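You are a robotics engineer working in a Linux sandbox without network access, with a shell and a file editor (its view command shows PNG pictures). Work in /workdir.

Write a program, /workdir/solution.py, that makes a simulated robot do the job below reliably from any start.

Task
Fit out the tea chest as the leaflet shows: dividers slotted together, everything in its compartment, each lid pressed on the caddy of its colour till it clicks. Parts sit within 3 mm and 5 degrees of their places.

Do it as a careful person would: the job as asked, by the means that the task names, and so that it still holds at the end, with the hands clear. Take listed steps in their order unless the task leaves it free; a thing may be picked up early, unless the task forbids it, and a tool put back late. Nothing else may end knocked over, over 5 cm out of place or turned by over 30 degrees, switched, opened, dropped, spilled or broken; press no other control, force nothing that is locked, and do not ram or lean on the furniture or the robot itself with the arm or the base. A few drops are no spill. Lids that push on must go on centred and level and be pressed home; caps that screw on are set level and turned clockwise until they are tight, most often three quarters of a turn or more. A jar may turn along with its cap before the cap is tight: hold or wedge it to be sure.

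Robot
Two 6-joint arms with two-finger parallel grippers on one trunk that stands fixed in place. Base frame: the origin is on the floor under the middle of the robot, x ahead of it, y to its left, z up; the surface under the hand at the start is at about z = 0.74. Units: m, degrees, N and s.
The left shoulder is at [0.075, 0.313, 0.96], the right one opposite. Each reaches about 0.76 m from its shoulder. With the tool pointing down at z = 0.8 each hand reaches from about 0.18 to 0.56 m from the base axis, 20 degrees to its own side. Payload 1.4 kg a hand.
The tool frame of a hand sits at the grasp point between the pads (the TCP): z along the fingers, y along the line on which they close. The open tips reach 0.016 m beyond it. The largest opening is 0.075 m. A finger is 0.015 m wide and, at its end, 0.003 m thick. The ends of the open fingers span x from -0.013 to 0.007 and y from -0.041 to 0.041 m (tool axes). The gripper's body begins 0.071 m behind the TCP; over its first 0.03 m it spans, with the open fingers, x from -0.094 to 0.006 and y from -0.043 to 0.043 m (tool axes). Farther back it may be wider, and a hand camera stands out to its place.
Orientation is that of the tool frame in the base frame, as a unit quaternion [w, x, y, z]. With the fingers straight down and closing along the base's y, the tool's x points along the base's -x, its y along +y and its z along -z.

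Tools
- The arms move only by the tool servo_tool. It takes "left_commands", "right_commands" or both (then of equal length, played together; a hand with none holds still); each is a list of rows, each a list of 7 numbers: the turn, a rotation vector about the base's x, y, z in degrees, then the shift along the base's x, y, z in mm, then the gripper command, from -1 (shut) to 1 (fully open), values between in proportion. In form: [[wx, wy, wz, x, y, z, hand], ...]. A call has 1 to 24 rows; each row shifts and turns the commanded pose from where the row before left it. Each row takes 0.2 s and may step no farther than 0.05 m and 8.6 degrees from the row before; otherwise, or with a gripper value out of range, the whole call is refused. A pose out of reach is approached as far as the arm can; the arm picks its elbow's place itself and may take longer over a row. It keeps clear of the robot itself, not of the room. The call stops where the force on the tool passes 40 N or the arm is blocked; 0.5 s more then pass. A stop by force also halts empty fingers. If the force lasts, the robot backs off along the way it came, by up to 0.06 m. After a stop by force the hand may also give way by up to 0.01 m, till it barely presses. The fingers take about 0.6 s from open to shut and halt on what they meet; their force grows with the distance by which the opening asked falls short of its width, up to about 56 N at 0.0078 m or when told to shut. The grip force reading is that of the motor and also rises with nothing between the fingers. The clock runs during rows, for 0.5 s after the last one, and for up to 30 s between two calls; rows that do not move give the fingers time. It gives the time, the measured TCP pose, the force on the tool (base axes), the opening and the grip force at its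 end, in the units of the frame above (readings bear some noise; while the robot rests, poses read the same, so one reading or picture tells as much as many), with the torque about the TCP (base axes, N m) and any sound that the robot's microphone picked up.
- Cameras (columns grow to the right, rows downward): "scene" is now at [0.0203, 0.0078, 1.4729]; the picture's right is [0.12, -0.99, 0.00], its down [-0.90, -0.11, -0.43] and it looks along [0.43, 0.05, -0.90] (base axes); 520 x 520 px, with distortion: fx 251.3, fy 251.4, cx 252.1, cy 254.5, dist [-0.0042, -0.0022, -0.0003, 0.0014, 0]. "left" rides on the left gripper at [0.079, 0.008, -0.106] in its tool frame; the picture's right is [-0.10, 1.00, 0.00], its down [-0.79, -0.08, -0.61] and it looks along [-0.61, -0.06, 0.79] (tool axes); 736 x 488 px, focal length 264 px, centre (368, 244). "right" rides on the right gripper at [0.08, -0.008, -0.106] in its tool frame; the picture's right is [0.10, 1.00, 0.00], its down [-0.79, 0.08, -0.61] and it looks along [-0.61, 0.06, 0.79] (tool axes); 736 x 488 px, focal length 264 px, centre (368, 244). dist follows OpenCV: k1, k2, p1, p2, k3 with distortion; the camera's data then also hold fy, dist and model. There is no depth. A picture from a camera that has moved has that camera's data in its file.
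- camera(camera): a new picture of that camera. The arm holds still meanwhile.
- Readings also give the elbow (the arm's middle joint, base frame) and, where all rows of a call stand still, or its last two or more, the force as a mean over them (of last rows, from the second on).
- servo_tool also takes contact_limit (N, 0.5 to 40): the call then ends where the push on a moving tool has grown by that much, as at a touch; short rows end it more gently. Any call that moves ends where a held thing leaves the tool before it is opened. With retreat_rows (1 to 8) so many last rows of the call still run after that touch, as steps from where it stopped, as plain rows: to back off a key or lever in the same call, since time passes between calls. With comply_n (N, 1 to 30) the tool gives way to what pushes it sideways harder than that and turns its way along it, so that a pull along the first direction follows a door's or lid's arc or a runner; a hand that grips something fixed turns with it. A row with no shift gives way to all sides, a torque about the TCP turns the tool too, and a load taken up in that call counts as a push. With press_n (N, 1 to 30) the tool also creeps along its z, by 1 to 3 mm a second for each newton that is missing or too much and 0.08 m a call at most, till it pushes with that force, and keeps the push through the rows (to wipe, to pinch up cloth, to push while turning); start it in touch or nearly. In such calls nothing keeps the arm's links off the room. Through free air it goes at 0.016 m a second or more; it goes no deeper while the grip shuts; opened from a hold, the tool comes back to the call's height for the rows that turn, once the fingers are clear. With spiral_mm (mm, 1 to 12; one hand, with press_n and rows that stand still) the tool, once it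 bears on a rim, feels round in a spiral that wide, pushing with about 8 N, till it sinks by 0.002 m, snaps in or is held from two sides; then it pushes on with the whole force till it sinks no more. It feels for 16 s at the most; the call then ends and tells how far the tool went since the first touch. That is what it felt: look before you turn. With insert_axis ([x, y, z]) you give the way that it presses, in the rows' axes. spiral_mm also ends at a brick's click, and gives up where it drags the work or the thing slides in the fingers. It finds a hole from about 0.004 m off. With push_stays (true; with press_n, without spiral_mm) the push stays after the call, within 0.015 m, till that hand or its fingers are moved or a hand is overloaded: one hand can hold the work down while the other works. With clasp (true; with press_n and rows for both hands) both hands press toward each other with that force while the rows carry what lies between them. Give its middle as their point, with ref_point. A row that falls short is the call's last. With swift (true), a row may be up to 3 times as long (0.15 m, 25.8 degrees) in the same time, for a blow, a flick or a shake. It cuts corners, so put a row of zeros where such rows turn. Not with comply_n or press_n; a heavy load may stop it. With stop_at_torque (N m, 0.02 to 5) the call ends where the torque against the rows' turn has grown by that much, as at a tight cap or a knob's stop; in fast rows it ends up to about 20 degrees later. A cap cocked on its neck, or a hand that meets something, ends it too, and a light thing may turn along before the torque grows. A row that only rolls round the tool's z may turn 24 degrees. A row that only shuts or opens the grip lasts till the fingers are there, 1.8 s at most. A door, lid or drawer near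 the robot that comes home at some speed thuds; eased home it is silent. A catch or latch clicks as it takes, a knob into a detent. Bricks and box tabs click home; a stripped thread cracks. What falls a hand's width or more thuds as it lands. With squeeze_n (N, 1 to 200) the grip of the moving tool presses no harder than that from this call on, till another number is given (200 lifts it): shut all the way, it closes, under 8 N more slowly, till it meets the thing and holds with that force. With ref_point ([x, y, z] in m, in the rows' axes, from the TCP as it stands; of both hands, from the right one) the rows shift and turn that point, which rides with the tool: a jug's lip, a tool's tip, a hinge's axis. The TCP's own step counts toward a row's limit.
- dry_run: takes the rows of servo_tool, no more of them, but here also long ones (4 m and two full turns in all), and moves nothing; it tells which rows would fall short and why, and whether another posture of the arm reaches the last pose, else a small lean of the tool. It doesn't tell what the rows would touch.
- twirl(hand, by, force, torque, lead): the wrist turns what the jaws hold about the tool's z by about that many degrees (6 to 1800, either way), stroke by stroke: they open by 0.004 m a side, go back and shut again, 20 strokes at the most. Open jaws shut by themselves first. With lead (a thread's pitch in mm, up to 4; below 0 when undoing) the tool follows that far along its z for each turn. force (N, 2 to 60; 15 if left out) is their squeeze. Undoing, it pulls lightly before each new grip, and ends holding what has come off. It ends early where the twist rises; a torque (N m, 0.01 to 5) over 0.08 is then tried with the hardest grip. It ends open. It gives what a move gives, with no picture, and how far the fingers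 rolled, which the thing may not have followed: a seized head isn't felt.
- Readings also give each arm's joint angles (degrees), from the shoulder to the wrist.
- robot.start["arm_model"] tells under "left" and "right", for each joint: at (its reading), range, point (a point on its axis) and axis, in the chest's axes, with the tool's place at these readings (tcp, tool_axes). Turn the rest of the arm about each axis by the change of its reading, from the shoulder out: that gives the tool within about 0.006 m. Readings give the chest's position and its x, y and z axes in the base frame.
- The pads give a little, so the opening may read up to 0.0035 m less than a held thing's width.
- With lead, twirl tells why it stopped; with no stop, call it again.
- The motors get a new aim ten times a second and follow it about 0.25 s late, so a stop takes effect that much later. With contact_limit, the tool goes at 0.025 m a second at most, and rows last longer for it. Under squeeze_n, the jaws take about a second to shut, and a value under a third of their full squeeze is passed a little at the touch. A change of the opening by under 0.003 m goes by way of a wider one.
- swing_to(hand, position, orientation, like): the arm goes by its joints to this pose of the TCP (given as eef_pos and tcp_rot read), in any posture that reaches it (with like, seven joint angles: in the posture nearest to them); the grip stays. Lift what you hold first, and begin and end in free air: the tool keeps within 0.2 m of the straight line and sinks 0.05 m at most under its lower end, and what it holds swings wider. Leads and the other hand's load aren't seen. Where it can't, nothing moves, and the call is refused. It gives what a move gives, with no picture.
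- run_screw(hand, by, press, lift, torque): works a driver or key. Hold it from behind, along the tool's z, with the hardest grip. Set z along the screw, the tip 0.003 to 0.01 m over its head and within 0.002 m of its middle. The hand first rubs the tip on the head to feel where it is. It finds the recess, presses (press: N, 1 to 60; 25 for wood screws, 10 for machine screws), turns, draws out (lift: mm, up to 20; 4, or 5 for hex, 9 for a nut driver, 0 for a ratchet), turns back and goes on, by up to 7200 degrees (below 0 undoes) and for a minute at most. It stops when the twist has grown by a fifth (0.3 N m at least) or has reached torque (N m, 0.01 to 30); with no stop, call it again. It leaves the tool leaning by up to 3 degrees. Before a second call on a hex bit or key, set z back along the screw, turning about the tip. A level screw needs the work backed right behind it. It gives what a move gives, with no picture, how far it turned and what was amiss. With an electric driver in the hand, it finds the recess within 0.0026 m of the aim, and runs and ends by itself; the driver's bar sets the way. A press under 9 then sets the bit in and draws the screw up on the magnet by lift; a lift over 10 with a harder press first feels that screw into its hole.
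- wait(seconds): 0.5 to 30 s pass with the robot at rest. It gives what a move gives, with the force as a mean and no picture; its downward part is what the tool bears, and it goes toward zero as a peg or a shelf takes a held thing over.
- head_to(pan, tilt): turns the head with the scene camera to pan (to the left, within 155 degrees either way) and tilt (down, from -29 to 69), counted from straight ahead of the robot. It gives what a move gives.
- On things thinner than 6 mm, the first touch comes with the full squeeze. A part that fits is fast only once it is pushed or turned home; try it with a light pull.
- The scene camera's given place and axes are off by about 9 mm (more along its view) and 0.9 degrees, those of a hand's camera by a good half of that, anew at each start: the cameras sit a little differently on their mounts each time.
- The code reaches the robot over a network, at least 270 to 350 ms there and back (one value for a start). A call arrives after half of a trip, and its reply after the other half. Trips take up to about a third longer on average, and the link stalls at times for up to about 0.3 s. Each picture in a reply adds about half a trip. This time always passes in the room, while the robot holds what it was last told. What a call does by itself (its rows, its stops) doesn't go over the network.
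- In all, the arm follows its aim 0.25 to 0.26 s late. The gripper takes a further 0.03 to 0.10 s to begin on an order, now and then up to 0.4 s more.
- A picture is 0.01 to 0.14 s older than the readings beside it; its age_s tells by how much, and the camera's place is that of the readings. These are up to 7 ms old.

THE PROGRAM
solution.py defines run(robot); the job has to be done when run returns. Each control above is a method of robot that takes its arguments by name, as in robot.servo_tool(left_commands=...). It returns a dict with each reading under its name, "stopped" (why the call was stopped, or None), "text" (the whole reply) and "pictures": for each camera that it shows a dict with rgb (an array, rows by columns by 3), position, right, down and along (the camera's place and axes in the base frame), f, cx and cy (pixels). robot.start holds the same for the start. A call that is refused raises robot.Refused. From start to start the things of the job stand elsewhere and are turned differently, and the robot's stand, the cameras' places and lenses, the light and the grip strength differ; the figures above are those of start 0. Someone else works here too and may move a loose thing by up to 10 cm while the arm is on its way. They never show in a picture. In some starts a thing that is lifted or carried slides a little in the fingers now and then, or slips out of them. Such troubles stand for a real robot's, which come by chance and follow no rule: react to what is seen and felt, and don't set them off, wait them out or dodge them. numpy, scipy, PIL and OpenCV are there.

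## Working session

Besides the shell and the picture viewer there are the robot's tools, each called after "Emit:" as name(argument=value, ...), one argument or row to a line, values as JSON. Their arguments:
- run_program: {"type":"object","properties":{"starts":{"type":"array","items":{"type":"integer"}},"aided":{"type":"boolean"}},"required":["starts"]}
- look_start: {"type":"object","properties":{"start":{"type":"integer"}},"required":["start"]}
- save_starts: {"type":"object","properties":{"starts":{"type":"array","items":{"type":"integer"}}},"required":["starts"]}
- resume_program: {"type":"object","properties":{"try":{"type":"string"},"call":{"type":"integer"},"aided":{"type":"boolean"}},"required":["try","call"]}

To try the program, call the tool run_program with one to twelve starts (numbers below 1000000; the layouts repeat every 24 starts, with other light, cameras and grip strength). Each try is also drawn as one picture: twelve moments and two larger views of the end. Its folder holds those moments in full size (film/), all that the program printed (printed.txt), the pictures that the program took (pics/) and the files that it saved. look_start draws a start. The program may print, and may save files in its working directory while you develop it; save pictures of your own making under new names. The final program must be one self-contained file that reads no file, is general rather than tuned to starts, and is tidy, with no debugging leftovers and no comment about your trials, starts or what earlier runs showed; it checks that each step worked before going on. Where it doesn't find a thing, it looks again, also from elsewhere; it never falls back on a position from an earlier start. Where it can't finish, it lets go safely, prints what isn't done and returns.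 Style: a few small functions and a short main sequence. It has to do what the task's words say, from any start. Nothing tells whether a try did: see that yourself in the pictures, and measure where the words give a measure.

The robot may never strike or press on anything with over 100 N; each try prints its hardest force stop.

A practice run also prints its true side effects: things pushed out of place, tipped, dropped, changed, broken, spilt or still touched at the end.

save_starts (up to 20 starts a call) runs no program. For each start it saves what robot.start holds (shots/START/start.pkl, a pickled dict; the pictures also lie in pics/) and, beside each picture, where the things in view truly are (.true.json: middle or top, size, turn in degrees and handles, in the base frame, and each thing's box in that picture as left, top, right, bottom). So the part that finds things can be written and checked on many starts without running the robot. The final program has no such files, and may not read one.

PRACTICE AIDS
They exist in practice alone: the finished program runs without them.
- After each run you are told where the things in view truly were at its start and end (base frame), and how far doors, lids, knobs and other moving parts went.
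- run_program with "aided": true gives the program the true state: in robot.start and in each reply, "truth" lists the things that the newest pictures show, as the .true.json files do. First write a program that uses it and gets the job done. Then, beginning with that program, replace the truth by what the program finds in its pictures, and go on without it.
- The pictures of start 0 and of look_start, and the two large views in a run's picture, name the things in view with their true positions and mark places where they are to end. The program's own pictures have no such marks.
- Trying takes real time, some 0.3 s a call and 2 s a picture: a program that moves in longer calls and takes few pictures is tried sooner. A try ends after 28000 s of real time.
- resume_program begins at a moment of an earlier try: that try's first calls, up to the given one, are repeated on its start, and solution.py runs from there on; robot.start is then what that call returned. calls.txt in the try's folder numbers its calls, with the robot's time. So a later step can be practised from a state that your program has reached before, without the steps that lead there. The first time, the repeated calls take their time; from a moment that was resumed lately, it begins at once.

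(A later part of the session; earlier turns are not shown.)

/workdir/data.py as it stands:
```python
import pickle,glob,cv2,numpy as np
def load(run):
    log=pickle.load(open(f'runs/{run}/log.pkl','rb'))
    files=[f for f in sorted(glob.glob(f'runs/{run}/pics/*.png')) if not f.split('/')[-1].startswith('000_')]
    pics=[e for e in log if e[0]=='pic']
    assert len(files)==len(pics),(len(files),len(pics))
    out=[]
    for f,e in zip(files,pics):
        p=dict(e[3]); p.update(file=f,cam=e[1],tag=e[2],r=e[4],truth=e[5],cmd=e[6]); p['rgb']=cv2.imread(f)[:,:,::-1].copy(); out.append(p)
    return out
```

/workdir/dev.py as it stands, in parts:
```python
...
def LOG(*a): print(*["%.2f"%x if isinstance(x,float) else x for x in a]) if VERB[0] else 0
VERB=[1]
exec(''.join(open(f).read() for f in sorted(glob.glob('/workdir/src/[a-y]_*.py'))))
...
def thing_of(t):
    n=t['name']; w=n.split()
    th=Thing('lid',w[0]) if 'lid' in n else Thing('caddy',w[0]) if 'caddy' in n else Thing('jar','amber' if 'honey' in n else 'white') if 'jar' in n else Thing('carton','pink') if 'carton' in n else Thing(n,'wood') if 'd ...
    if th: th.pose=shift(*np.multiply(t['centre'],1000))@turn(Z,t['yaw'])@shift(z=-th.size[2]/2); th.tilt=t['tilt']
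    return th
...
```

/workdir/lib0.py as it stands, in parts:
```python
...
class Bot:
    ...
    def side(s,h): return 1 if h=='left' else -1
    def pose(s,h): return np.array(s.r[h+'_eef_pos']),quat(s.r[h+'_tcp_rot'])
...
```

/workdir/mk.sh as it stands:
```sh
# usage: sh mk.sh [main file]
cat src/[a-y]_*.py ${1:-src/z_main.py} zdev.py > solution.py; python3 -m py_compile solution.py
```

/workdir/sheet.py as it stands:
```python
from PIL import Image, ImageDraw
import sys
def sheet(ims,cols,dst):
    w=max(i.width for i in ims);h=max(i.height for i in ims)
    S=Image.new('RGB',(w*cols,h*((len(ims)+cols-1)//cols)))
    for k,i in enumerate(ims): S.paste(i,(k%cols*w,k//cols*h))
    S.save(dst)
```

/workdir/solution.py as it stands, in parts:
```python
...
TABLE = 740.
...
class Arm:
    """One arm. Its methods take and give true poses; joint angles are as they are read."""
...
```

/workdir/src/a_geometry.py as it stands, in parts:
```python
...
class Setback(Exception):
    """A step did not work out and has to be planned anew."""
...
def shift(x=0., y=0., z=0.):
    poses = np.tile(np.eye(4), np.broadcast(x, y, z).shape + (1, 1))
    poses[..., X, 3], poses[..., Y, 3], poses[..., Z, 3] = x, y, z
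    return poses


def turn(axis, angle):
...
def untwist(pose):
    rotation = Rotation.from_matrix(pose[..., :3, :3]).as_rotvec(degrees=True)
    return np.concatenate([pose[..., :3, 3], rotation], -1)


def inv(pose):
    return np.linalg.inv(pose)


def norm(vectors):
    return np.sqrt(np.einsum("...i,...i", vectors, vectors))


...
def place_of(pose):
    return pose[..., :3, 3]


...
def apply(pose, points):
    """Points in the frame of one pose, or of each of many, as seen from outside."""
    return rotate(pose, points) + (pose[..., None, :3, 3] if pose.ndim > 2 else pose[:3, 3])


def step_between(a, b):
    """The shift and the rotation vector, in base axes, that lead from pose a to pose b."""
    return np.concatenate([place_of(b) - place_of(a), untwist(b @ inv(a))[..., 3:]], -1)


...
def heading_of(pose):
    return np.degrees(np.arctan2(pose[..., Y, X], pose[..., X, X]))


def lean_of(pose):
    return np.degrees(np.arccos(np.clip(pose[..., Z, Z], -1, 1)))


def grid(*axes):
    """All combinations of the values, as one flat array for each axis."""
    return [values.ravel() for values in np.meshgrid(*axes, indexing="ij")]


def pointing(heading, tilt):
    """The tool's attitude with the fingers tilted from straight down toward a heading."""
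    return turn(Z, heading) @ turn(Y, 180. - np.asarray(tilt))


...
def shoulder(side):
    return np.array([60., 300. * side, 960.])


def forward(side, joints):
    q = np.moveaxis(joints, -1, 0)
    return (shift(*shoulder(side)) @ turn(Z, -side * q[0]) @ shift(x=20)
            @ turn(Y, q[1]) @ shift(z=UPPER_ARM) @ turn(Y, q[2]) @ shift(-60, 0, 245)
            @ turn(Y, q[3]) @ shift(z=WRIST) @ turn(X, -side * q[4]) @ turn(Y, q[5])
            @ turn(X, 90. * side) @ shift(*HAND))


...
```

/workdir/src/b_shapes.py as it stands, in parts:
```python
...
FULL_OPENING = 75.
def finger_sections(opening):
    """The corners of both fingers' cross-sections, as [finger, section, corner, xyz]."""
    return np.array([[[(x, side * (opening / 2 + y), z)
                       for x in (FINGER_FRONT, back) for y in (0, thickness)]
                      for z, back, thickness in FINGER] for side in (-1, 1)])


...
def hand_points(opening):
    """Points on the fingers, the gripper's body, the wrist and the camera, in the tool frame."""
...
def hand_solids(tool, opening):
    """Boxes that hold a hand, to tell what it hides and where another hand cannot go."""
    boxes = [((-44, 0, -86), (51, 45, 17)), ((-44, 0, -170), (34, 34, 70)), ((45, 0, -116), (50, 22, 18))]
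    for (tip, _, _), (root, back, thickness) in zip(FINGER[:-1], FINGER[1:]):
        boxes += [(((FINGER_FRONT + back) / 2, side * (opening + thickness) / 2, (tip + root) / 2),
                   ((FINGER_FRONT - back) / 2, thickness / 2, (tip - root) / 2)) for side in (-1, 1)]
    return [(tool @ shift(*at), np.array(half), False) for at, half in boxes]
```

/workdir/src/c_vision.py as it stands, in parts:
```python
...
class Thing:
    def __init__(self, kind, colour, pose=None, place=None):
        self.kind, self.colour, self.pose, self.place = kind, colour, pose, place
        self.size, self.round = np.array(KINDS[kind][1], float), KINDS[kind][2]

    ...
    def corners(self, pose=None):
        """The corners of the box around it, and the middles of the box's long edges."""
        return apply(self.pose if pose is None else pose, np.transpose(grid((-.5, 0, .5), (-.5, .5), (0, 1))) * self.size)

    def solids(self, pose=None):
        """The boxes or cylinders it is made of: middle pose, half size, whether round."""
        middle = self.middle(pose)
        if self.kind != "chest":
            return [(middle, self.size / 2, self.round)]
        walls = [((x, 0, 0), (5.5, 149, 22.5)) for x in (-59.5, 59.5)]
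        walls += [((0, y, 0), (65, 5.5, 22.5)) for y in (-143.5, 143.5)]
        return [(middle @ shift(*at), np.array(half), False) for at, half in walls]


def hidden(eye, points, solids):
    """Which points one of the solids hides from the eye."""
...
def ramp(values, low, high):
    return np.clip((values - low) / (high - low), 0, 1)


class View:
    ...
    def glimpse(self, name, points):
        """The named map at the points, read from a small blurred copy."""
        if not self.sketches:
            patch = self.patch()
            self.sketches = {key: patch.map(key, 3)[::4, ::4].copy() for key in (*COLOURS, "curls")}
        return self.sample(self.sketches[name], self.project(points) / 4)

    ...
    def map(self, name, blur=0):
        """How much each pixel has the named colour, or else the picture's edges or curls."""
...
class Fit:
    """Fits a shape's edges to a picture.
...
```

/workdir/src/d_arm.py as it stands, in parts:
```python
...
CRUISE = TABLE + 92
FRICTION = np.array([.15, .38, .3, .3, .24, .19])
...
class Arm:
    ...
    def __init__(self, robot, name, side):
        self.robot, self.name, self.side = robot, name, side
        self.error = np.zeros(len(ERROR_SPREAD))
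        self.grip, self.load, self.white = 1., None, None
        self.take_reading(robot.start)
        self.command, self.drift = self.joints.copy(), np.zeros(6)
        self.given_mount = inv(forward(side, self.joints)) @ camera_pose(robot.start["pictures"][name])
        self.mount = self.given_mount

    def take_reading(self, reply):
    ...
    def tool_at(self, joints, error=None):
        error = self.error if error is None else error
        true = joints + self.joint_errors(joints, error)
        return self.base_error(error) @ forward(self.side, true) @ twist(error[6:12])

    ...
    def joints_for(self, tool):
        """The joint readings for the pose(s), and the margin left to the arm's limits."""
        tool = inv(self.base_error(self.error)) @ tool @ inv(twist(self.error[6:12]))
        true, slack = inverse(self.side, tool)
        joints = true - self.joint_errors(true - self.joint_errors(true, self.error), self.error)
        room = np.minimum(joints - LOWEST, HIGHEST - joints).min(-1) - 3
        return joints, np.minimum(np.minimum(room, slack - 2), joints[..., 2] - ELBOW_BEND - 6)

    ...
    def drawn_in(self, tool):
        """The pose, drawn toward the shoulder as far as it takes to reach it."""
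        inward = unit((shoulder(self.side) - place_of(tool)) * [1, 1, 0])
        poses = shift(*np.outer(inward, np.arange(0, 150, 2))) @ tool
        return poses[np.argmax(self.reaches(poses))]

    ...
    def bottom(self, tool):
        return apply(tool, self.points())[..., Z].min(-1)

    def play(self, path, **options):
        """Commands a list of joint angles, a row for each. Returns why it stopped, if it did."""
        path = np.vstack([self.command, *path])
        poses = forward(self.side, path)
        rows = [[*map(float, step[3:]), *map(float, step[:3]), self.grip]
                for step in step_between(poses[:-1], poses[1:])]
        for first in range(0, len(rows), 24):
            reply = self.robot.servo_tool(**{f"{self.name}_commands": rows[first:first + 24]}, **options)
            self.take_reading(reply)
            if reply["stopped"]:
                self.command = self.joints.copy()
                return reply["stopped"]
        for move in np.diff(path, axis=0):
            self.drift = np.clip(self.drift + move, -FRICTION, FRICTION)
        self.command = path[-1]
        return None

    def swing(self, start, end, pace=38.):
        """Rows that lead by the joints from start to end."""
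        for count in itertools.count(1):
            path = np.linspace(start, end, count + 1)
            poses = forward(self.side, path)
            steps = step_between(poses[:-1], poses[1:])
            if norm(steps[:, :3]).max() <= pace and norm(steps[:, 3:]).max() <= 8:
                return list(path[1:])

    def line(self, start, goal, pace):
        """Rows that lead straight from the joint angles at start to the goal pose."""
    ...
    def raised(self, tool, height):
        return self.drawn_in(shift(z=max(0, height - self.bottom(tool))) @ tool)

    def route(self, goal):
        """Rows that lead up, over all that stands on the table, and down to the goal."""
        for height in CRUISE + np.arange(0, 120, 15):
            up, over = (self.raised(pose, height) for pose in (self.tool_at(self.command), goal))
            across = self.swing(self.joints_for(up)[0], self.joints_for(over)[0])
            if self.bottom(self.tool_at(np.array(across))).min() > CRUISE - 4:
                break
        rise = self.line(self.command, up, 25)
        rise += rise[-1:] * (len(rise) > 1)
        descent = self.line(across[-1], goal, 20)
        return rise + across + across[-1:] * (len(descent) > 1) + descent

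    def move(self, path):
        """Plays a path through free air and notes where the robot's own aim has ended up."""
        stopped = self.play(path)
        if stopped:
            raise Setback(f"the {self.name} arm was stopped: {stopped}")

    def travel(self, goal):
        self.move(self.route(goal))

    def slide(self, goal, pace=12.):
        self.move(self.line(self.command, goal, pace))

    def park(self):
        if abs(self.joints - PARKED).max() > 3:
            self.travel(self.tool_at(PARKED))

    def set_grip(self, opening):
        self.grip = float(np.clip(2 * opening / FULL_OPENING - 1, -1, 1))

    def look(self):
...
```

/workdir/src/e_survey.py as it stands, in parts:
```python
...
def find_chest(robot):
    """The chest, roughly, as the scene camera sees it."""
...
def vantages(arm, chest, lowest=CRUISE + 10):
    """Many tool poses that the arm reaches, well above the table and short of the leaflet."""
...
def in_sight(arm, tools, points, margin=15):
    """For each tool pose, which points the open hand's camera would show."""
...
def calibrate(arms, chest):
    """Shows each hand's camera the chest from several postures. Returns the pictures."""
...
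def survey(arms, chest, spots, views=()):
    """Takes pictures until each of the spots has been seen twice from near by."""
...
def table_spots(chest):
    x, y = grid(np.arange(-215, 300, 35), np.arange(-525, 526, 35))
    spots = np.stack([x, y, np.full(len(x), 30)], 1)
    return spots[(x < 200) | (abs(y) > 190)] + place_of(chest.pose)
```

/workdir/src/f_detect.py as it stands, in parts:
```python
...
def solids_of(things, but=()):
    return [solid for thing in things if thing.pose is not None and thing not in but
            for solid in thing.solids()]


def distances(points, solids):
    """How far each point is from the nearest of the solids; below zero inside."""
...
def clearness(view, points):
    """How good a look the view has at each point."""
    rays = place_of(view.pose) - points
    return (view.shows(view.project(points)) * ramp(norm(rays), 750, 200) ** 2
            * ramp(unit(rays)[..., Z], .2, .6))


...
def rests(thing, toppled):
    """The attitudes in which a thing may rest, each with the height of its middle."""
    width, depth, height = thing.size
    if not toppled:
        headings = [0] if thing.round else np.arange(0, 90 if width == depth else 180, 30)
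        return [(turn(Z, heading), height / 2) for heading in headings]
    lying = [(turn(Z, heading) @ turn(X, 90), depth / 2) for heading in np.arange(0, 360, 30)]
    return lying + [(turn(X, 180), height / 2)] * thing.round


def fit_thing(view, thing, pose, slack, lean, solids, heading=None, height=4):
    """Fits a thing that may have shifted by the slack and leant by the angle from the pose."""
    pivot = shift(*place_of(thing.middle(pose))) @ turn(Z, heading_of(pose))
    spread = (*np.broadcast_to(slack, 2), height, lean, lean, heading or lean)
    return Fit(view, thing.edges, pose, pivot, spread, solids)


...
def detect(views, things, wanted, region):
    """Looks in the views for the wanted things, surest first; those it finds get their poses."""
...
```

View /workdir/v/a.png

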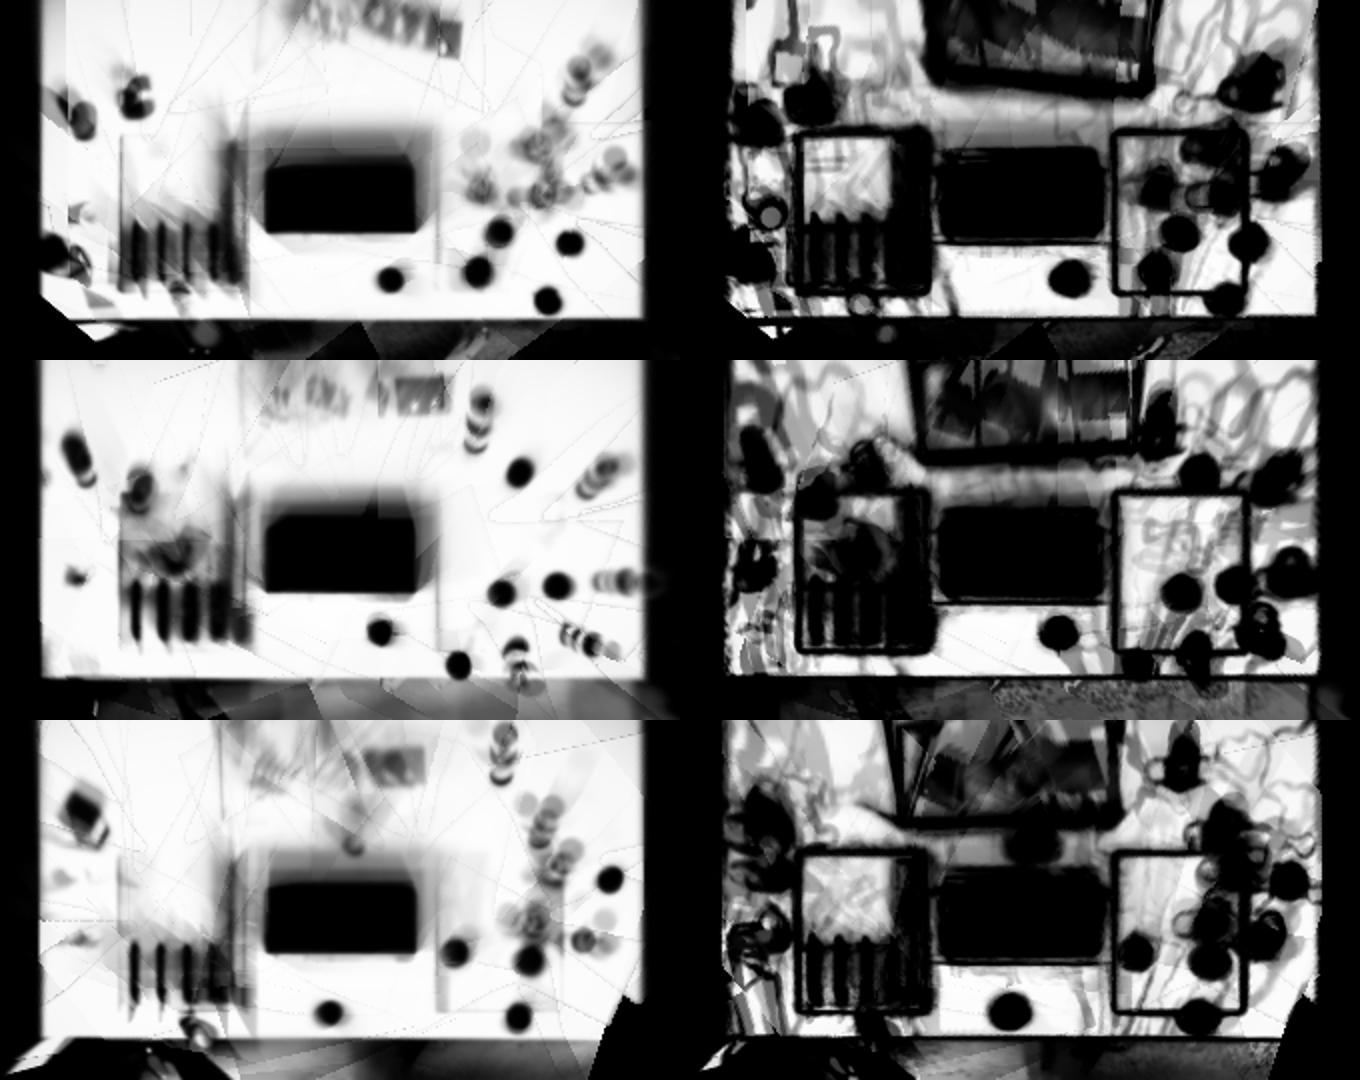

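```bash
cd /workdir; cat > src/g_plan.py <<'E'


# ---------------------------------------------------------------- planning grips

PINCH = 8.
# For each kind: the height of the fingertips over its foot, and the grip's place along it.
GRIPS = {"long divider": (21, -112), "short divider": (21, -29), "carton": (42, 0),
         "caddy": (41, 0), "jar": (43, 0), "lid": (2.5, 0)}
PICK_GAP, RELEASE_GAP = 18., 5.


def ways_to_hold(thing):
    """Tool poses in the thing's frame: by its top with many tilts, and by its side."""
    height, along = GRIPS[thing.kind]
    attitudes = pointing(0, np.arange(-40, 71, 5)) @ shift(z=-PINCH)
    tips = apply(attitudes, finger_sections(0)[0, 0])[..., Z].min(1)
    ways = shift(x=along, z=height - tips) @ attitudes
    if thing.size[Z] > 50:
        sides = shift(z=35) @ pointing(0, np.arange(-175, 180, 10)) @ shift(z=-PINCH)
        ways = np.concatenate([ways, sides])
    return ways


def spun(thing, pose):
    """The poses in which the thing looks the same; of a round one, the first has a level y."""
    if not thing.round:
        return pose @ turn(Z, np.arange(0, 360, 90 if thing.size[X] == thing.size[Y] else 180))
    return pose @ turn(Z, np.degrees(np.arctan2(pose[Z, Y], pose[Z, X])) + np.arange(0, 360, 10))


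def grip_costs(arm, tools, opening, solids, bounds, load=None):
    """How awkward each tool pose is for the arm; endless where it is out of reach or collides."""
    points = hand_points(opening)
    allowance = 5 * ramp(points[:, Z], -15, -70)
    costs = np.full(tools.shape[:-2], np.inf)
    margins = arm.joints_for(tools)[1]
    usable = (margins > 0) & (apply(tools, points[::5])[..., Z].min(-1) > bounds[0, Z] - 1)
    if usable.any():
        points = apply(tools[usable], points)
        middle = place_of(tools[usable]).mean(0)
        near = [solid for solid in solids if distances(middle, [solid]) < 260]
        room = np.minimum(distances(points, near), np.minimum(points - bounds[0], bounds[1] - points).min(-1))
        room = (room - allowance).min(-1)
        costs[usable] = (np.where(room > 0, 8 * np.exp(-room / 2.5), np.inf) + 4 * np.exp(-margins[usable] / 6)
                         + ((180 - lean_of(tools[usable])) / 50) ** 2)
    return costs
E
cat > t2.py <<'E'
from dev import *
L=pickle.load(open('layouts.pkl','rb'))
st=pickle.load(open('shots/0/start.pkl','rb'))
class R: start=st
arms=[Arm(R,'left',1),Arm(R,'right',-1)]
seen=set()
for s in L:
    T=[thing_of(t) for t in L[s]]; ld=[t for t in T if 'long' in t.kind][0]; chest=Thing('chest','brown',ld.pose@shift(25.5,-213,-8)); c=place_of(chest.pose)
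    bounds=np.array([[-1e3,-2e3,TABLE],[c[0]+400,c[1]+597,2e3]])
    key=tuple(np.round(c[:2]/10))
    def C(th,pose,gap,sol): 
        W=ways_to_hold(th); tools=spun(th,pose)[None]@W[:,None]
        return np.array([grip_costs(a,tools,th.size[1]+gap,sol,bounds).min(1) for a in arms])
    def rng(c): return ['%d..%d'%(np.nonzero(x<9)[0][0]*5-40,np.nonzero(x<9)[0][-1]*5-40) if (x<9).any() else '-' for x in c[:,:23]]
    if key not in seen:
        seen.add(key); print('layout',s,c)
        sol=chest.solids(); print('  long pick',rng(C(ld,ld.pose,18,solids_of(T))),'put',rng(C(ld,chest.pose@shift(z=7)@turn(Z,90),5,sol)))
        sol+=ld.solids(chest.pose@shift(z=7)@turn(Z,90)); S=sorted([t for t in T if 'short' in t.kind],key=lambda t:t.pose[1,3])
        print('  short pick',[rng(C(t,t.pose,18,solids_of(T,[ld]))) for t in S]); print('  short put ',[rng(C(S[0],chest.pose@shift(0,y,7),5,sol)) for y in(-84,-28,28,84)])
        for y in(-84,-28,28,84): sol+=S[0].solids(chest.pose@shift(0,y,7))
        ca,li,ja,ct=Thing('caddy','red'),Thing('lid','red'),Thing('jar','white'),Thing('carton','pink'); Ys=(-112,-56,0,56,112)
        print('  caddy',[rng(C(ca,chest.pose@shift(28,y,7),5,sol+[ca.solids(chest.pose@shift(28,v,7))[0] for v in Ys if v!=y])) for y in Ys])
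        sol+=[ca.solids(chest.pose@shift(28,v,7))[0] for v in Ys]
        print('  lid  ',[rng(C(li,chest.pose@shift(28,y,55),5,sol+[li.solids(chest.pose@shift(28,v,55))[0] for v in Ys if v!=y])) for y in Ys])
        sol+=[li.solids(chest.pose@shift(28,v,55))[0] for v in Ys]
        print('  carton',rng(C(ct,chest.pose@shift(-28,0,7),5,sol))); sol+=ct.solids(chest.pose@shift(-28,0,7))
        print('  jar  ',[rng(C(ja,chest.pose@shift(-28,y,7),5,sol+[ja.solids(chest.pose@shift(-28,v,7))[0] for v in Ys if v not in(y,0)])) for y in Ys if y])
    for t in T:
        if 'divider' in t.kind or t.tilt>4: continue
        bounds[0,2]=t.pose[2,3]; cc=C(t,t.pose,18,solids_of(T,[t])+[x for x in chest.solids()]); bounds[0,2]=TABLE
        if cc.min()>6: print('     hard',s,t,place_of(t.pose),'%.1f'%cc.min(),[int(norm((place_of(t.pose)-shoulder(a.side))[:2])) for a in arms])
E
time timeout 500 python3 t2.py
```

```text
layout 0 [513.5  33.  740. ]
  long pick ['-30..60', '-'] put ['-15..60', '0..60']
  short pick [['-20..60', '-'], ['-20..60', '-'], ['-30..60', '-'], ['-30..60', '-']]
  short put  [['20..60', '5..60'], ['10..60', '10..60'], ['0..60', '20..60'], ['-5..60', '35..60']]
  caddy [['-40..65', '-40..65'], ['25..65', '-40..65'], ['-25..65', '25..65'], ['-40..65', '35..65'], ['-40..65', '40..65']]
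  lid   [['30..70', '-40..70'], ['25..55', '-40..70'], ['-30..55', '25..55'], ['-40..70', '35..55'], ['-40..70', '40..70']]
  carton ['5..70', '15..70']
  jar   [['-40..70', '-40..70'], ['-35..70', '-20..70'], ['-20..70', '-40..70'], ['-40..70', '35..70']]
layout 1 [513.5 -67.  740. ]
  long pick ['-25..60', '20..60'] put ['10..60', '-25..60']
  short pick [['-30..60', '35..60'], ['-30..55', '-'], ['-30..60', '-'], ['-30..60', '-']]
  short put  [['45..60', '-5..60'], ['30..60', '0..60'], ['15..60', '5..60'], ['5..60', '15..60']]
  caddy [['50..65', '-40..65'], ['40..65', '-40..65'], ['30..65', '-25..65'], ['-40..65', '-25..65'], ['-40..65', '25..65']]
  lid   [['50..55', '-40..70'], ['40..55', '-40..70'], ['30..55', '-30..55'], ['-40..70', '-30..55'], ['-40..70', '30..70']]
  carton ['25..70', '-15..70']
  jar   [['40..70', '-40..70'], ['30..70', '-25..70'], ['-20..70', '-20..70'], ['-40..70', '-40..70']]
layout 2 [ 513.5 -117.   740. ]
  long pick ['-25..60', '5..60'] put ['20..60', '-40..60']
  short pick [['-25..60', '15..60'], ['-20..60', '35..60'], ['-25..60', '60..60'], ['-25..60', '-']]
  short put  [['60..60', '-10..60'], ['40..60', '-5..60'], ['25..60', '0..60'], ['15..60', '5..60']]
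  caddy [['-', '-40..65'], ['45..65', '-40..65'], ['40..65', '-25..65'], ['30..65', '-25..65'], ['-40..65', '-40..65']]
  lid   [['-', '-40..70'], ['45..55', '-40..70'], ['40..55', '-30..55'], ['30..70', '-30..55'], ['-40..70', '-40..70']]
  carton ['35..70', '-20..70']
  jar   [['50..70', '-40..70'], ['40..70', '-25..70'], ['-20..70', '-20..70'], ['-40..70', '-40..70']]
     hard 2 green caddy [ 813. -375.  740.] inf [1011, 756]
     hard 4 green lid [ 778. -393.  740.] inf [997, 723]
layout 5 [513.5 133.  740. ]
  long pick ['-30..60', '-'] put ['-40..60', '25..60']
  short pick [['-30..60', '-'], ['-20..60', '-'], ['-15..60', '-'], ['-15..60', '-']]
  short put  [['5..60', '20..60'], ['-5..60', '30..60'], ['-10..60', '45..60'], ['-10..60', '-']]
  caddy [['-40..65', '-40..65'], ['-25..65', '30..65'], ['-25..65', '40..65'], ['-40..65', '50..65'], ['-40..65', '-']]
  lid   [['-40..70', '-40..70'], ['-30..55', '30..70'], ['-30..55', '40..55'], ['-40..70', '50..55'], ['-40..70', '-']]
  carton ['-20..70', '40..70']
  jar   [['-40..70', '-40..70'], ['-20..70', '-20..70'], ['-25..70', '40..70'], ['-40..70', '50..70']]
layout 6 [ 563.5 -117.   740. ]
  long pick ['-15..60', '15..60'] put ['40..60', '-40..60']
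  short pick [['-15..60', '30..60'], ['-20..60', '45..60'], ['-20..60', '-'], ['-20..60', '-']]
  short put  [['-', '0..60'], ['50..60', '5..60'], ['40..60', '10..60'], ['25..60', '15..60']]
  caddy [['-', '-40..65'], ['-', '-35..65'], ['50..65', '-25..65'], ['40..65', '25..65'], ['30..65', '-40..65']]
  lid   [['-', '-40..70'], ['-', '-35..70'], ['45..55', '-30..55'], ['40..70', '25..55'], ['30..70', '-40..70']]
  carton ['45..70', '-20..70']
  jar   [['55..65', '-40..70'], ['45..70', '-25..70'], ['30..70', '-20..70'], ['-40..70', '-40..70']]
     hard 8 yellow caddy [ 804. -436.  740.] inf [1046, 756]
     hard 15 purple caddy [ 775. -535.  740.] inf [1099, 752]
     hard 19 red caddy [ 797. -386.  740.] inf [1006, 742]
layout 20 [563.5 -17.  740. ]
  long pick ['-20..60', '50..60'] put ['20..60', '15..60']
  short pick [['-20..60', '-'], ['-20..60', '-'], ['-20..60', '-'], ['-20..60', '-']]
  short put  [['40..60', '10..60'], ['30..60', '15..60'], ['20..60', '25..60'], ['10..60', '35..60']]
  caddy [['50..65', '-40..65'], ['40..65', '-40..65'], ['35..65', '30..65'], ['-40..65', '35..65'], ['-40..65', '45..65']]
  lid   [['50..55', '-40..70'], ['40..55', '-40..70'], ['35..55', '30..55'], ['-40..70', '35..55'], ['-40..70', '45..70']]
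  carton ['25..70', '20..70']
  jar   [['40..70', '-40..70'], ['-35..70', '-20..70'], ['-20..70', '25..70'], ['-40..70', '35..70']]
     hard 23 green lid [ 759. -405.  740.] inf [992, 706]
real	0m34.723s
user	0m32.138s
sys	0m2.786s
```

```bash
cd /workdir; python3 - <<'E'
p='src/d_arm.py'; s=open(p).read()
a=s.index('    def play('); b=s.index('    def swing(')
s=s[:a]+'''    def send(self, path, **options):
        """Commands a list of joint angles. Returns why the arm stopped early, if it did."""
        path = [self.command, *path]
        path = [self.command] + [row for a, b in zip(path, path[1:]) for row in self.swing(a, b, 48, 8.4)]
        poses = forward(self.side, np.array(path))
        rows = [[*map(float, step[3:]), *map(float, step[:3]), self.grip]
                for step in step_between(poses[:-1], poses[1:])]
        for first in range(0, len(rows), 24):
            reply = self.robot.servo_tool(**{f"{self.name}_commands": rows[first:first + 24]}, **options)
            self.take_reading(reply)
            if reply["stopped"]:
                self.aim, self.command = self.joints, self.joints + self.drift
                return reply["stopped"]
        self.command = path[-1]
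        return None

    def push(self, path):
        """Leads the joints along a path, each commanded ahead by what friction holds back."""
        commands = []
        for joints in path:
            self.drift = np.clip(self.drift + 8 * (joints - self.aim), -FRICTION, FRICTION)
            self.aim = joints
            commands.append(joints + self.drift)
        stopped = self.send(commands + commands[-1:])
        if stopped:
            raise Setback(f"the {self.name} arm was stopped: {stopped}")

    def move(self, path):
        """Follows a path through free air; where the arm comes to rest counts as its aim."""
        self.push(path)
        LOG('  move', self.name, len(path), 'miss', step_between(self.tool_at(self.aim), self.tool), self.joints - self.aim, 'F', self.force)
        self.aim, self.command = self.joints, self.joints + self.drift

'''+s[b:]
s=s.replace("def swing(self, start, end, pace=38.):","def swing(self, start, end, pace=36., turning=7.):").replace("norm(steps[:, 3:]).max() <= 8:","norm(steps[:, 3:]).max() <= turning:")
a=s.index('    def move(self, path):\n        """Plays'); b=s.index('    def travel(')
s=s[:a]+s[b:]
s=s.replace("(self.tool_at(self.command), goal)","(self.tool_at(self.aim), goal)").replace("self.line(self.command, up, 25)","self.line(self.aim, up, 25)")
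s=s.replace('''        self.move(self.line(self.command, goal, pace))
''','''        self.move(self.line(self.aim, goal, pace))

    def settle(self, goal, pace=12., within=.5):
        """Slides to the goal and corrects what the soft joints fall short by."""
        for _ in range(4):
            miss = step_between(self.tool, self.drawn_in(goal))
            if norm(miss * [1, 1, 1, 2, 2, 2]) < within:
                break
            self.slide(goal, pace)

    def lean(self, goal, pace=6.):
        """Aims at a goal that something may be in the way of."""
        self.push(self.line(self.aim, goal, pace))
        LOG('  lean', self.name, 'miss', step_between(goal, self.tool), self.joints - self.aim, 'F', self.force, self.reply[f'{self.name}_wrist_torque'])
''')
s=s.replace("self.command, self.drift = self.joints.copy(), np.zeros(6)","self.aim, self.command, self.drift = self.joints, self.joints, np.zeros(6)")
s=s.replace('''        self.grip = float(np.clip(2 * opening / FULL_OPENING - 1, -1, 1))
''','''        """The opening that the fingers take with the next move."""
        self.grip = float(np.clip(2 * opening / FULL_OPENING - 1, -1, 1))

    def grip_now(self, opening):
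        self.set_grip(opening)
        self.push([self.aim])
''')
open(p,'w').write(s)
p='src/f_detect.py'; s=open(p).read()
s=s.replace("[(turn(X, 180), height / 2)] * thing.round",'[(turn(X, 180), height / 2)] * (thing.kind == "lid")')
s+='''

def table_bounds(views, chest):
    """The lowest and the highest corner of the room over the table, found by its pale top."""
    bounds = np.array([place_of(chest.pose)] * 2) + [[0, 0, 0], [0, 0, 1000]]
    for end, axis in itertools.product((0, 1), (X, Y)):
        out, aside = grid(np.arange(170, 800, 4), np.arange(-150, 151, 50) * (3 - 2 * axis))
        points = place_of(chest.pose) + np.outer(out * (2 * end - 1), np.eye(3)[axis]) + np.outer(aside, np.eye(3)[1 - axis])
        weights = np.array([clearness(view, points) for view in views])
        pale = np.sum(weights * [view.glimpse("white", points) for view in views], 0)
        excess = (2 * pale - weights.sum(0) - .01) / (weights.sum(0) + .01)
        bounds[end, axis] += (2 * end - 1) * (170 + 4 * np.argmax(np.cumsum(excess.reshape(-1, 7).sum(1))))
    return bounds
'''
open(p,'w').write(s)
p='src/g_plan.py'; s=open(p).read()
s=s[:s.index('def grip_costs')]+'''def grip_costs(bench, arm, thing, pose, ways, gap):
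    """For each way to hold the thing at the pose: the best tool pose, and how awkward it is.

    The cost is endless where the arm does not reach or the hand would touch something.
    """
    tools = spun(thing, pose) @ ways[:, None]
    points = hand_points(thing.size[Y] + gap)
    allowance = 5 * ramp(points[:, Z], -15, -70)
    low, high = bench.bounds + [[-1000, -150, 0], [0, 0, 0]]
    low[Z] = thing.bottom(pose)
    costs = np.full(tools.shape[:2], np.inf)
    joints, margins = arm.joints_for(tools)
    usable = (margins > 0) & (apply(tools, points[::5])[..., Z].min(-1) > low[Z])
    if usable.any():
        points = apply(tools[usable], points)
        near = [solid for solid in bench.solids(thing) if distances(place_of(pose), [solid]) < 240]
        room = np.minimum(distances(points, near), np.minimum(points - low, high - points).min(-1))
        room = (room - allowance).min(-1)
        costs[usable] = (np.where(room > 0, 8 * np.exp(-room / 2.5), np.inf) + 4 * np.exp(-margins[usable] / 6)
                         + ((180 - lean_of(tools[usable])) / 40) ** 2 + abs(joints - arm.joints)[usable][:, 5] / 300)
    return tools[np.arange(len(ways)), costs.argmin(1)], costs.min(1)
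'''
open(p,'w').write(s)
p='src/c_vision.py'; s=open(p).read()
s=s.replace('''    def solids(self''','''    def bottom(self, pose):
        """The height of its lowest point."""
        half, up = self.size / 2, abs(pose[Z, :3])
        depth = half[Z] * up[Z] + half[X] * norm(up[:2]) if self.round else half @ up
        return self.middle(pose)[Z, 3] - depth

    def solids(self''')
s=s.replace("def __init__(self, kind, colour, pose=None, place=None):\n        self.kind, self.colour, self.pose, self.place = kind, colour, pose, place","def __init__(self, kind, colour, pose=None):\n        self.kind, self.colour, self.pose, self.stowed = kind, colour, pose, False")
open(p,'w').write(s)
E
cat > src/h_bench.py <<'E'


# ---------------------------------------------------------------- the bench

FLOOR, RIM = 7., 45.
TEAS = ("green", "yellow", "red", "blue", "purple")
ROW = (112, 56, 0, -56, -112)
# The leaflet, in its order: what goes where in the chest. A lid goes onto its caddy.
LEAFLET = (
    [("long divider", "wood", shift(z=FLOOR) @ turn(Z, 90))]
    + [("short divider", "wood", shift(0, y, FLOOR)) for y in (-84, -28, 28, 84)]
    + [("caddy", tea, shift(28, y, FLOOR)) for tea, y in zip(TEAS, ROW)]
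    + [("lid", tea, shift(28, y, FLOOR + 48)) for tea, y in zip(TEAS, ROW)]
    + [("carton", "pink", shift(-28, 0, FLOOR))]
    + [("jar", colour, shift(-28, y, FLOOR))
       for colour, y in (("amber", -112), ("white", -56), ("white", 56), ("amber", 112))])


class Bench:
    """The arms, and what is known of the table: the chest, the parts, and pictures of them."""

    def __init__(self, robot):
        self.robot, self.arms = robot, [Arm(robot, "left", 1), Arm(robot, "right", -1)]
        for arm in self.arms:
            arm.park()
        self.chest = find_chest(robot)
        self.views = survey(self.arms, self.chest, table_spots(self.chest), calibrate(self.arms, self.chest))
        self.bounds = table_bounds(self.views, self.chest)
        self.parts = [Thing(kind, colour) for kind, colour, _ in LEAFLET]
        LOG('bounds', self.bounds - place_of(self.chest.pose))

    def find(self, wanted):
        detect(self.views, [self.chest] + self.parts, wanted, self.bounds[:, :2].T)

    def other(self, arm):
        return self.arms[arm is self.arms[0]]

    def solids(self, *but):
        return solids_of([self.chest] + self.parts, but)

    def screens(self, view, *but):
        """All that may hide something from a hand's camera, the other hand included."""
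        other = self.other(view.arm)
        return self.solids(*but) + hand_solids(other.tool, other.opening)

    def look(self, arm):
        view = arm.look()
        for holder in self.arms:
            if holder.load:
                holder.load[0].pose = holder.tool @ holder.load[1]
        return view

    def set_chest(self, pose):
        for part in self.parts:
            if part.stowed:
                part.pose = pose @ inv(self.chest.pose) @ part.pose
        self.chest.pose = pose

    def chest_edges(self, eye):
        """The edges of the chest, and the far top edges of the dividers in it."""
        edges = self.chest.edges(eye)
        for part in self.parts:
            if part.stowed and "divider" in part.kind:
                seat = inv(self.chest.pose) @ part.pose
                away = -np.sign(apply(inv(seat), eye)[Y])
                ends = apply(seat, np.array([(x, 2 * away, 38) for x in np.array([-.47, .47]) * part.size[X]]))
                edges += line(*ends, seat[:3, Y] * away, part.colour)
        return edges

    def sight_chest(self, view, slack=4):
        """Takes the chest's pose from a picture."""
        start = shift(*self.chest.pose[:2, 3], TABLE) @ turn(Z, heading_of(self.chest.pose))
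        dividers = [part for part in self.parts if part.stowed and "divider" in part.kind]
        fit = Fit(view, self.chest_edges, start, start, (slack, slack, 2.5, .4, .4, slack / 3),
                  self.screens(view, self.chest, *dividers))
        LOG('  chest', view.arm.name, fit.offset, 'q', fit.quality, 'shown', fit.shown, fit.spread)
        SHOW(view, fit, 'chest')
        if fit.quality < .5:
            raise Setback("the chest is not where it was")
        self.set_chest(fit.pose)

    def sight(self, view, thing, slack=6, lean=4, height=4):
        """Takes a thing's pose from a picture. Tells whether it was seen."""
        if "divider" in thing.kind:
            lean = 1
        fit = fit_thing(view, thing, thing.pose, slack, lean, self.screens(view, thing), height=height)
        LOG('  sight', thing, fit.offset, 'q', fit.quality, 'shown', fit.shown, fit.spread)
        SHOW(view, fit, str(thing))
        if fit.quality > .45 and fit.shown > .25:
            thing.pose = fit.pose
            return True
        return False

    def sight_load(self, view, arm, spread):
        """Takes from a picture how the arm's load sits in its fingers."""
        thing, _ = arm.load
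        pinch = arm.tool @ shift(z=PINCH)
        fit = Fit(view, thing.edges, thing.pose, pinch, spread, self.screens(view, thing))
        LOG('  load', thing, 'by', view.arm.name, fit.offset, 'q', fit.quality, 'shown', fit.shown, fit.spread)
        SHOW(view, fit, 'load')
        if fit.quality > .45:
            thing.pose, arm.load = fit.pose, (thing, inv(arm.tool) @ fit.pose)
        return fit.quality > .45
E
cat > src/i_skills.py <<'E'


# ---------------------------------------------------------------- taking and placing

def tool_for(bench, arm, thing, pose, way, gap):
    tools, costs = grip_costs(bench, arm, thing, pose, way[None], gap)
    if np.isinf(costs[0]):
        raise Setback(f"the {arm.name} hand cannot get at the {thing}")
    return tools[0]


def take(bench, arm, thing, way):
    """Looks at the thing from above and from close by, grips it and lifts it."""
    grasp = tool_for(bench, arm, thing, thing.pose, way, PICK_GAP)
    arm.set_grip(FULL_OPENING)
    arm.travel(arm.raised(grasp, CRUISE))
    if not bench.sight(bench.look(arm), thing, 8):
        raise Setback(f"the {thing} is not where it was")
    grasp = tool_for(bench, arm, thing, thing.pose, way, PICK_GAP)
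    tips = apply(grasp, finger_sections(thing.size[Y])[:, 0].reshape(-1, 3))[:, Z].min()
    top = 2 * thing.middle()[Z, 3] - thing.bottom(thing.pose)
    arm.set_grip(thing.size[Y] + PICK_GAP)
    arm.slide(shift(z=top + 8 - tips) @ grasp)
    if not bench.sight(bench.look(arm), thing, 3, 3, 2):
        raise Setback(f"the {thing} is not where it was")
    grasp = tool_for(bench, arm, thing, thing.pose, way, PICK_GAP)
    arm.settle(grasp, 8, 1.)
    arm.grip_now(0)
    LOG('gripped', thing, arm.opening, step_between(grasp, arm.tool))
    if abs(arm.opening - thing.size[Y] + 1.5) > 4:
        raise Setback(f"the {thing} was missed")
    hold = inv(arm.tool) @ thing.pose
    hold[Y, 3] -= (hold @ inv(thing.pose) @ grasp)[Y, 3]
    arm.load = thing, hold
    arm.slide(shift(z=25) @ arm.tool, 5)


def watch(bench, arm, points):
    """Brings the other hand's camera to where it sees the points well."""
    watcher, holder = bench.other(arm), hand_solids(arm.tool, arm.opening)
    tools = vantages(watcher, bench.chest)
    eyes = place_of(tools @ watcher.mount)
    hand = apply(tools, hand_points(FULL_OPENING))
    room = distances(hand, holder + bench.solids()).min(1)
    merits = 300 * in_sight(watcher, tools, points).mean(1) - norm(eyes - points.mean(0)) - 1e3 * (room < 60)
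    best = np.argsort(-merits)[:40]
    choice = best[np.argmax([merits[k] - 300 * hidden(eyes[k], points, holder).mean() for k in best])]
    LOG('watch', eyes[choice] - points.mean(0), merits[choice])
    watcher.travel(tools[choice])
    return watcher
E
cat >> zdev.py <<'E'
_shown = [None, 0]
def SHOW(view, fit, text):
    if _shown[0] is not view: _shown[:] = [view, 0, view.rgb[:, :, ::-1].copy()]
    im = _shown[2]; _shown[1] += 1
    if hasattr(fit, 'debug'):
        px, n, fo, w, sh, miss = fit.debug
        for u, ww, s, m in zip(px + view.centre, w, sh, miss):
            if s: cv2.circle(im, tuple(np.round(u * 8).astype(int).tolist()), 5, (0, 255, 0) if ww > 0 and abs(m) < .8 else (255, 0, 255), -1, cv2.LINE_AA, 3)
    cv2.putText(im, 'p%d %s q%.2f' % (_clock[1], text, fit.quality), (3, 15 * _shown[1]), 0, .5, (0, 255, 255))
    cv2.imwrite('f%03d.jpg' % _clock[1], im)
E
sed -i 's/^VERB=\[1\]/VERB=[1]\ndef SHOW(*a): pass/' dev.py
cat > m2.py <<'E'


def best_way(bench, things, goal):
    options = []
    for arm, thing in itertools.product(bench.arms, things):
        ways = ways_to_hold(thing)
        costs = grip_costs(bench, arm, thing, thing.pose, ways, PICK_GAP)[1] + 2 * grip_costs(bench, arm, thing, goal, ways, RELEASE_GAP)[1]
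        options.append((costs.min(), arm, thing, ways[costs.argmin()]))
    return min(options, key=lambda o: o[0])


def run(robot):
    bench = Bench(robot)
    bench.find(bench.parts)
    for kind, colour, place in LEAFLET[:3]:
        cost, arm, thing, way = best_way(bench, [p for p in bench.parts if p.kind == kind and not p.stowed], bench.chest.pose @ place)
        LOG('plan', thing, arm.name, cost, 180 - lean_of(way))
        take(bench, arm, thing, way)
        tool = tool_for(bench, arm, thing, bench.chest.pose @ place, inv(arm.load[1]), RELEASE_GAP)
        seat = inv(bench.chest.pose) @ tool @ arm.load[1]
        def T(dx=0, dz=0, pitch=0):
            return bench.chest.pose @ seat @ shift(dx, 0, dz) @ turn(Y, pitch) @ inv(arm.load[1])
        arm.travel(T(0, 55))
        bench.sight_chest(bench.look(arm))
        watcher = watch(bench, arm, np.vstack([thing.corners(), bench.chest.corners()]))
        half = thing.size[X] / 2
        pitch = np.degrees(7 / 2 / half)
        def see():
            view = bench.look(arm)
            bench.sight_chest(view)
            old = arm.load
            bench.sight_load(view, arm, (2, .7, 2, .4, 3, .4))
            LOG('own  ', untwist(inv(bench.chest.pose @ seat) @ thing.pose))
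            own, chest = arm.load, bench.chest.pose
            view = bench.look(watcher)
            bench.sight_chest(view)
            thing.pose = bench.chest.pose @ inv(chest) @ thing.pose
            fit = Fit(view, thing.edges, thing.pose, thing.middle(), (2, 2, 2, .5, 2, 1), bench.screens(view, thing))
            SHOW(view, fit, 'load')
            rel = inv(bench.chest.pose) @ fit.pose
            LOG('other', untwist(inv(seat) @ rel), fit.quality, fit.spread)
            bench.set_chest(chest)
            thing.pose = chest @ rel
            arm.load = thing, inv(arm.tool) @ thing.pose
        see()
        arm.settle(T(-1.5, 38 + 3.5 + 4, pitch), 6, .4)
        see()
        arm.settle(T(-1.5, 38 + 3.5 + 4, pitch), 6, .4)
        arm.lean(T(-1.5, 38 - 1.5, pitch), 2)
        see()
        arm.lean(T(2, 38 - 1.5, pitch), 2)
        arm.lean(T(1.5, 38 - 8, pitch / 2), 2)
        see()
        arm.lean(T(0, 38 - 14, 0), 2)
        arm.lean(T(0, -3, 0), 3)
        see()
        arm.grip_now(15)
        arm.load, thing.stowed, thing.pose = None, True, bench.chest.pose @ seat
        arm.lean(shift(z=50) @ arm.tool)
        bench.sight_chest(bench.look(arm))
        bench.sight_chest(bench.look(watcher))
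        watcher.park()
        arm.park()
E
sh mk.sh m2.py
```

```text
(no output)
```

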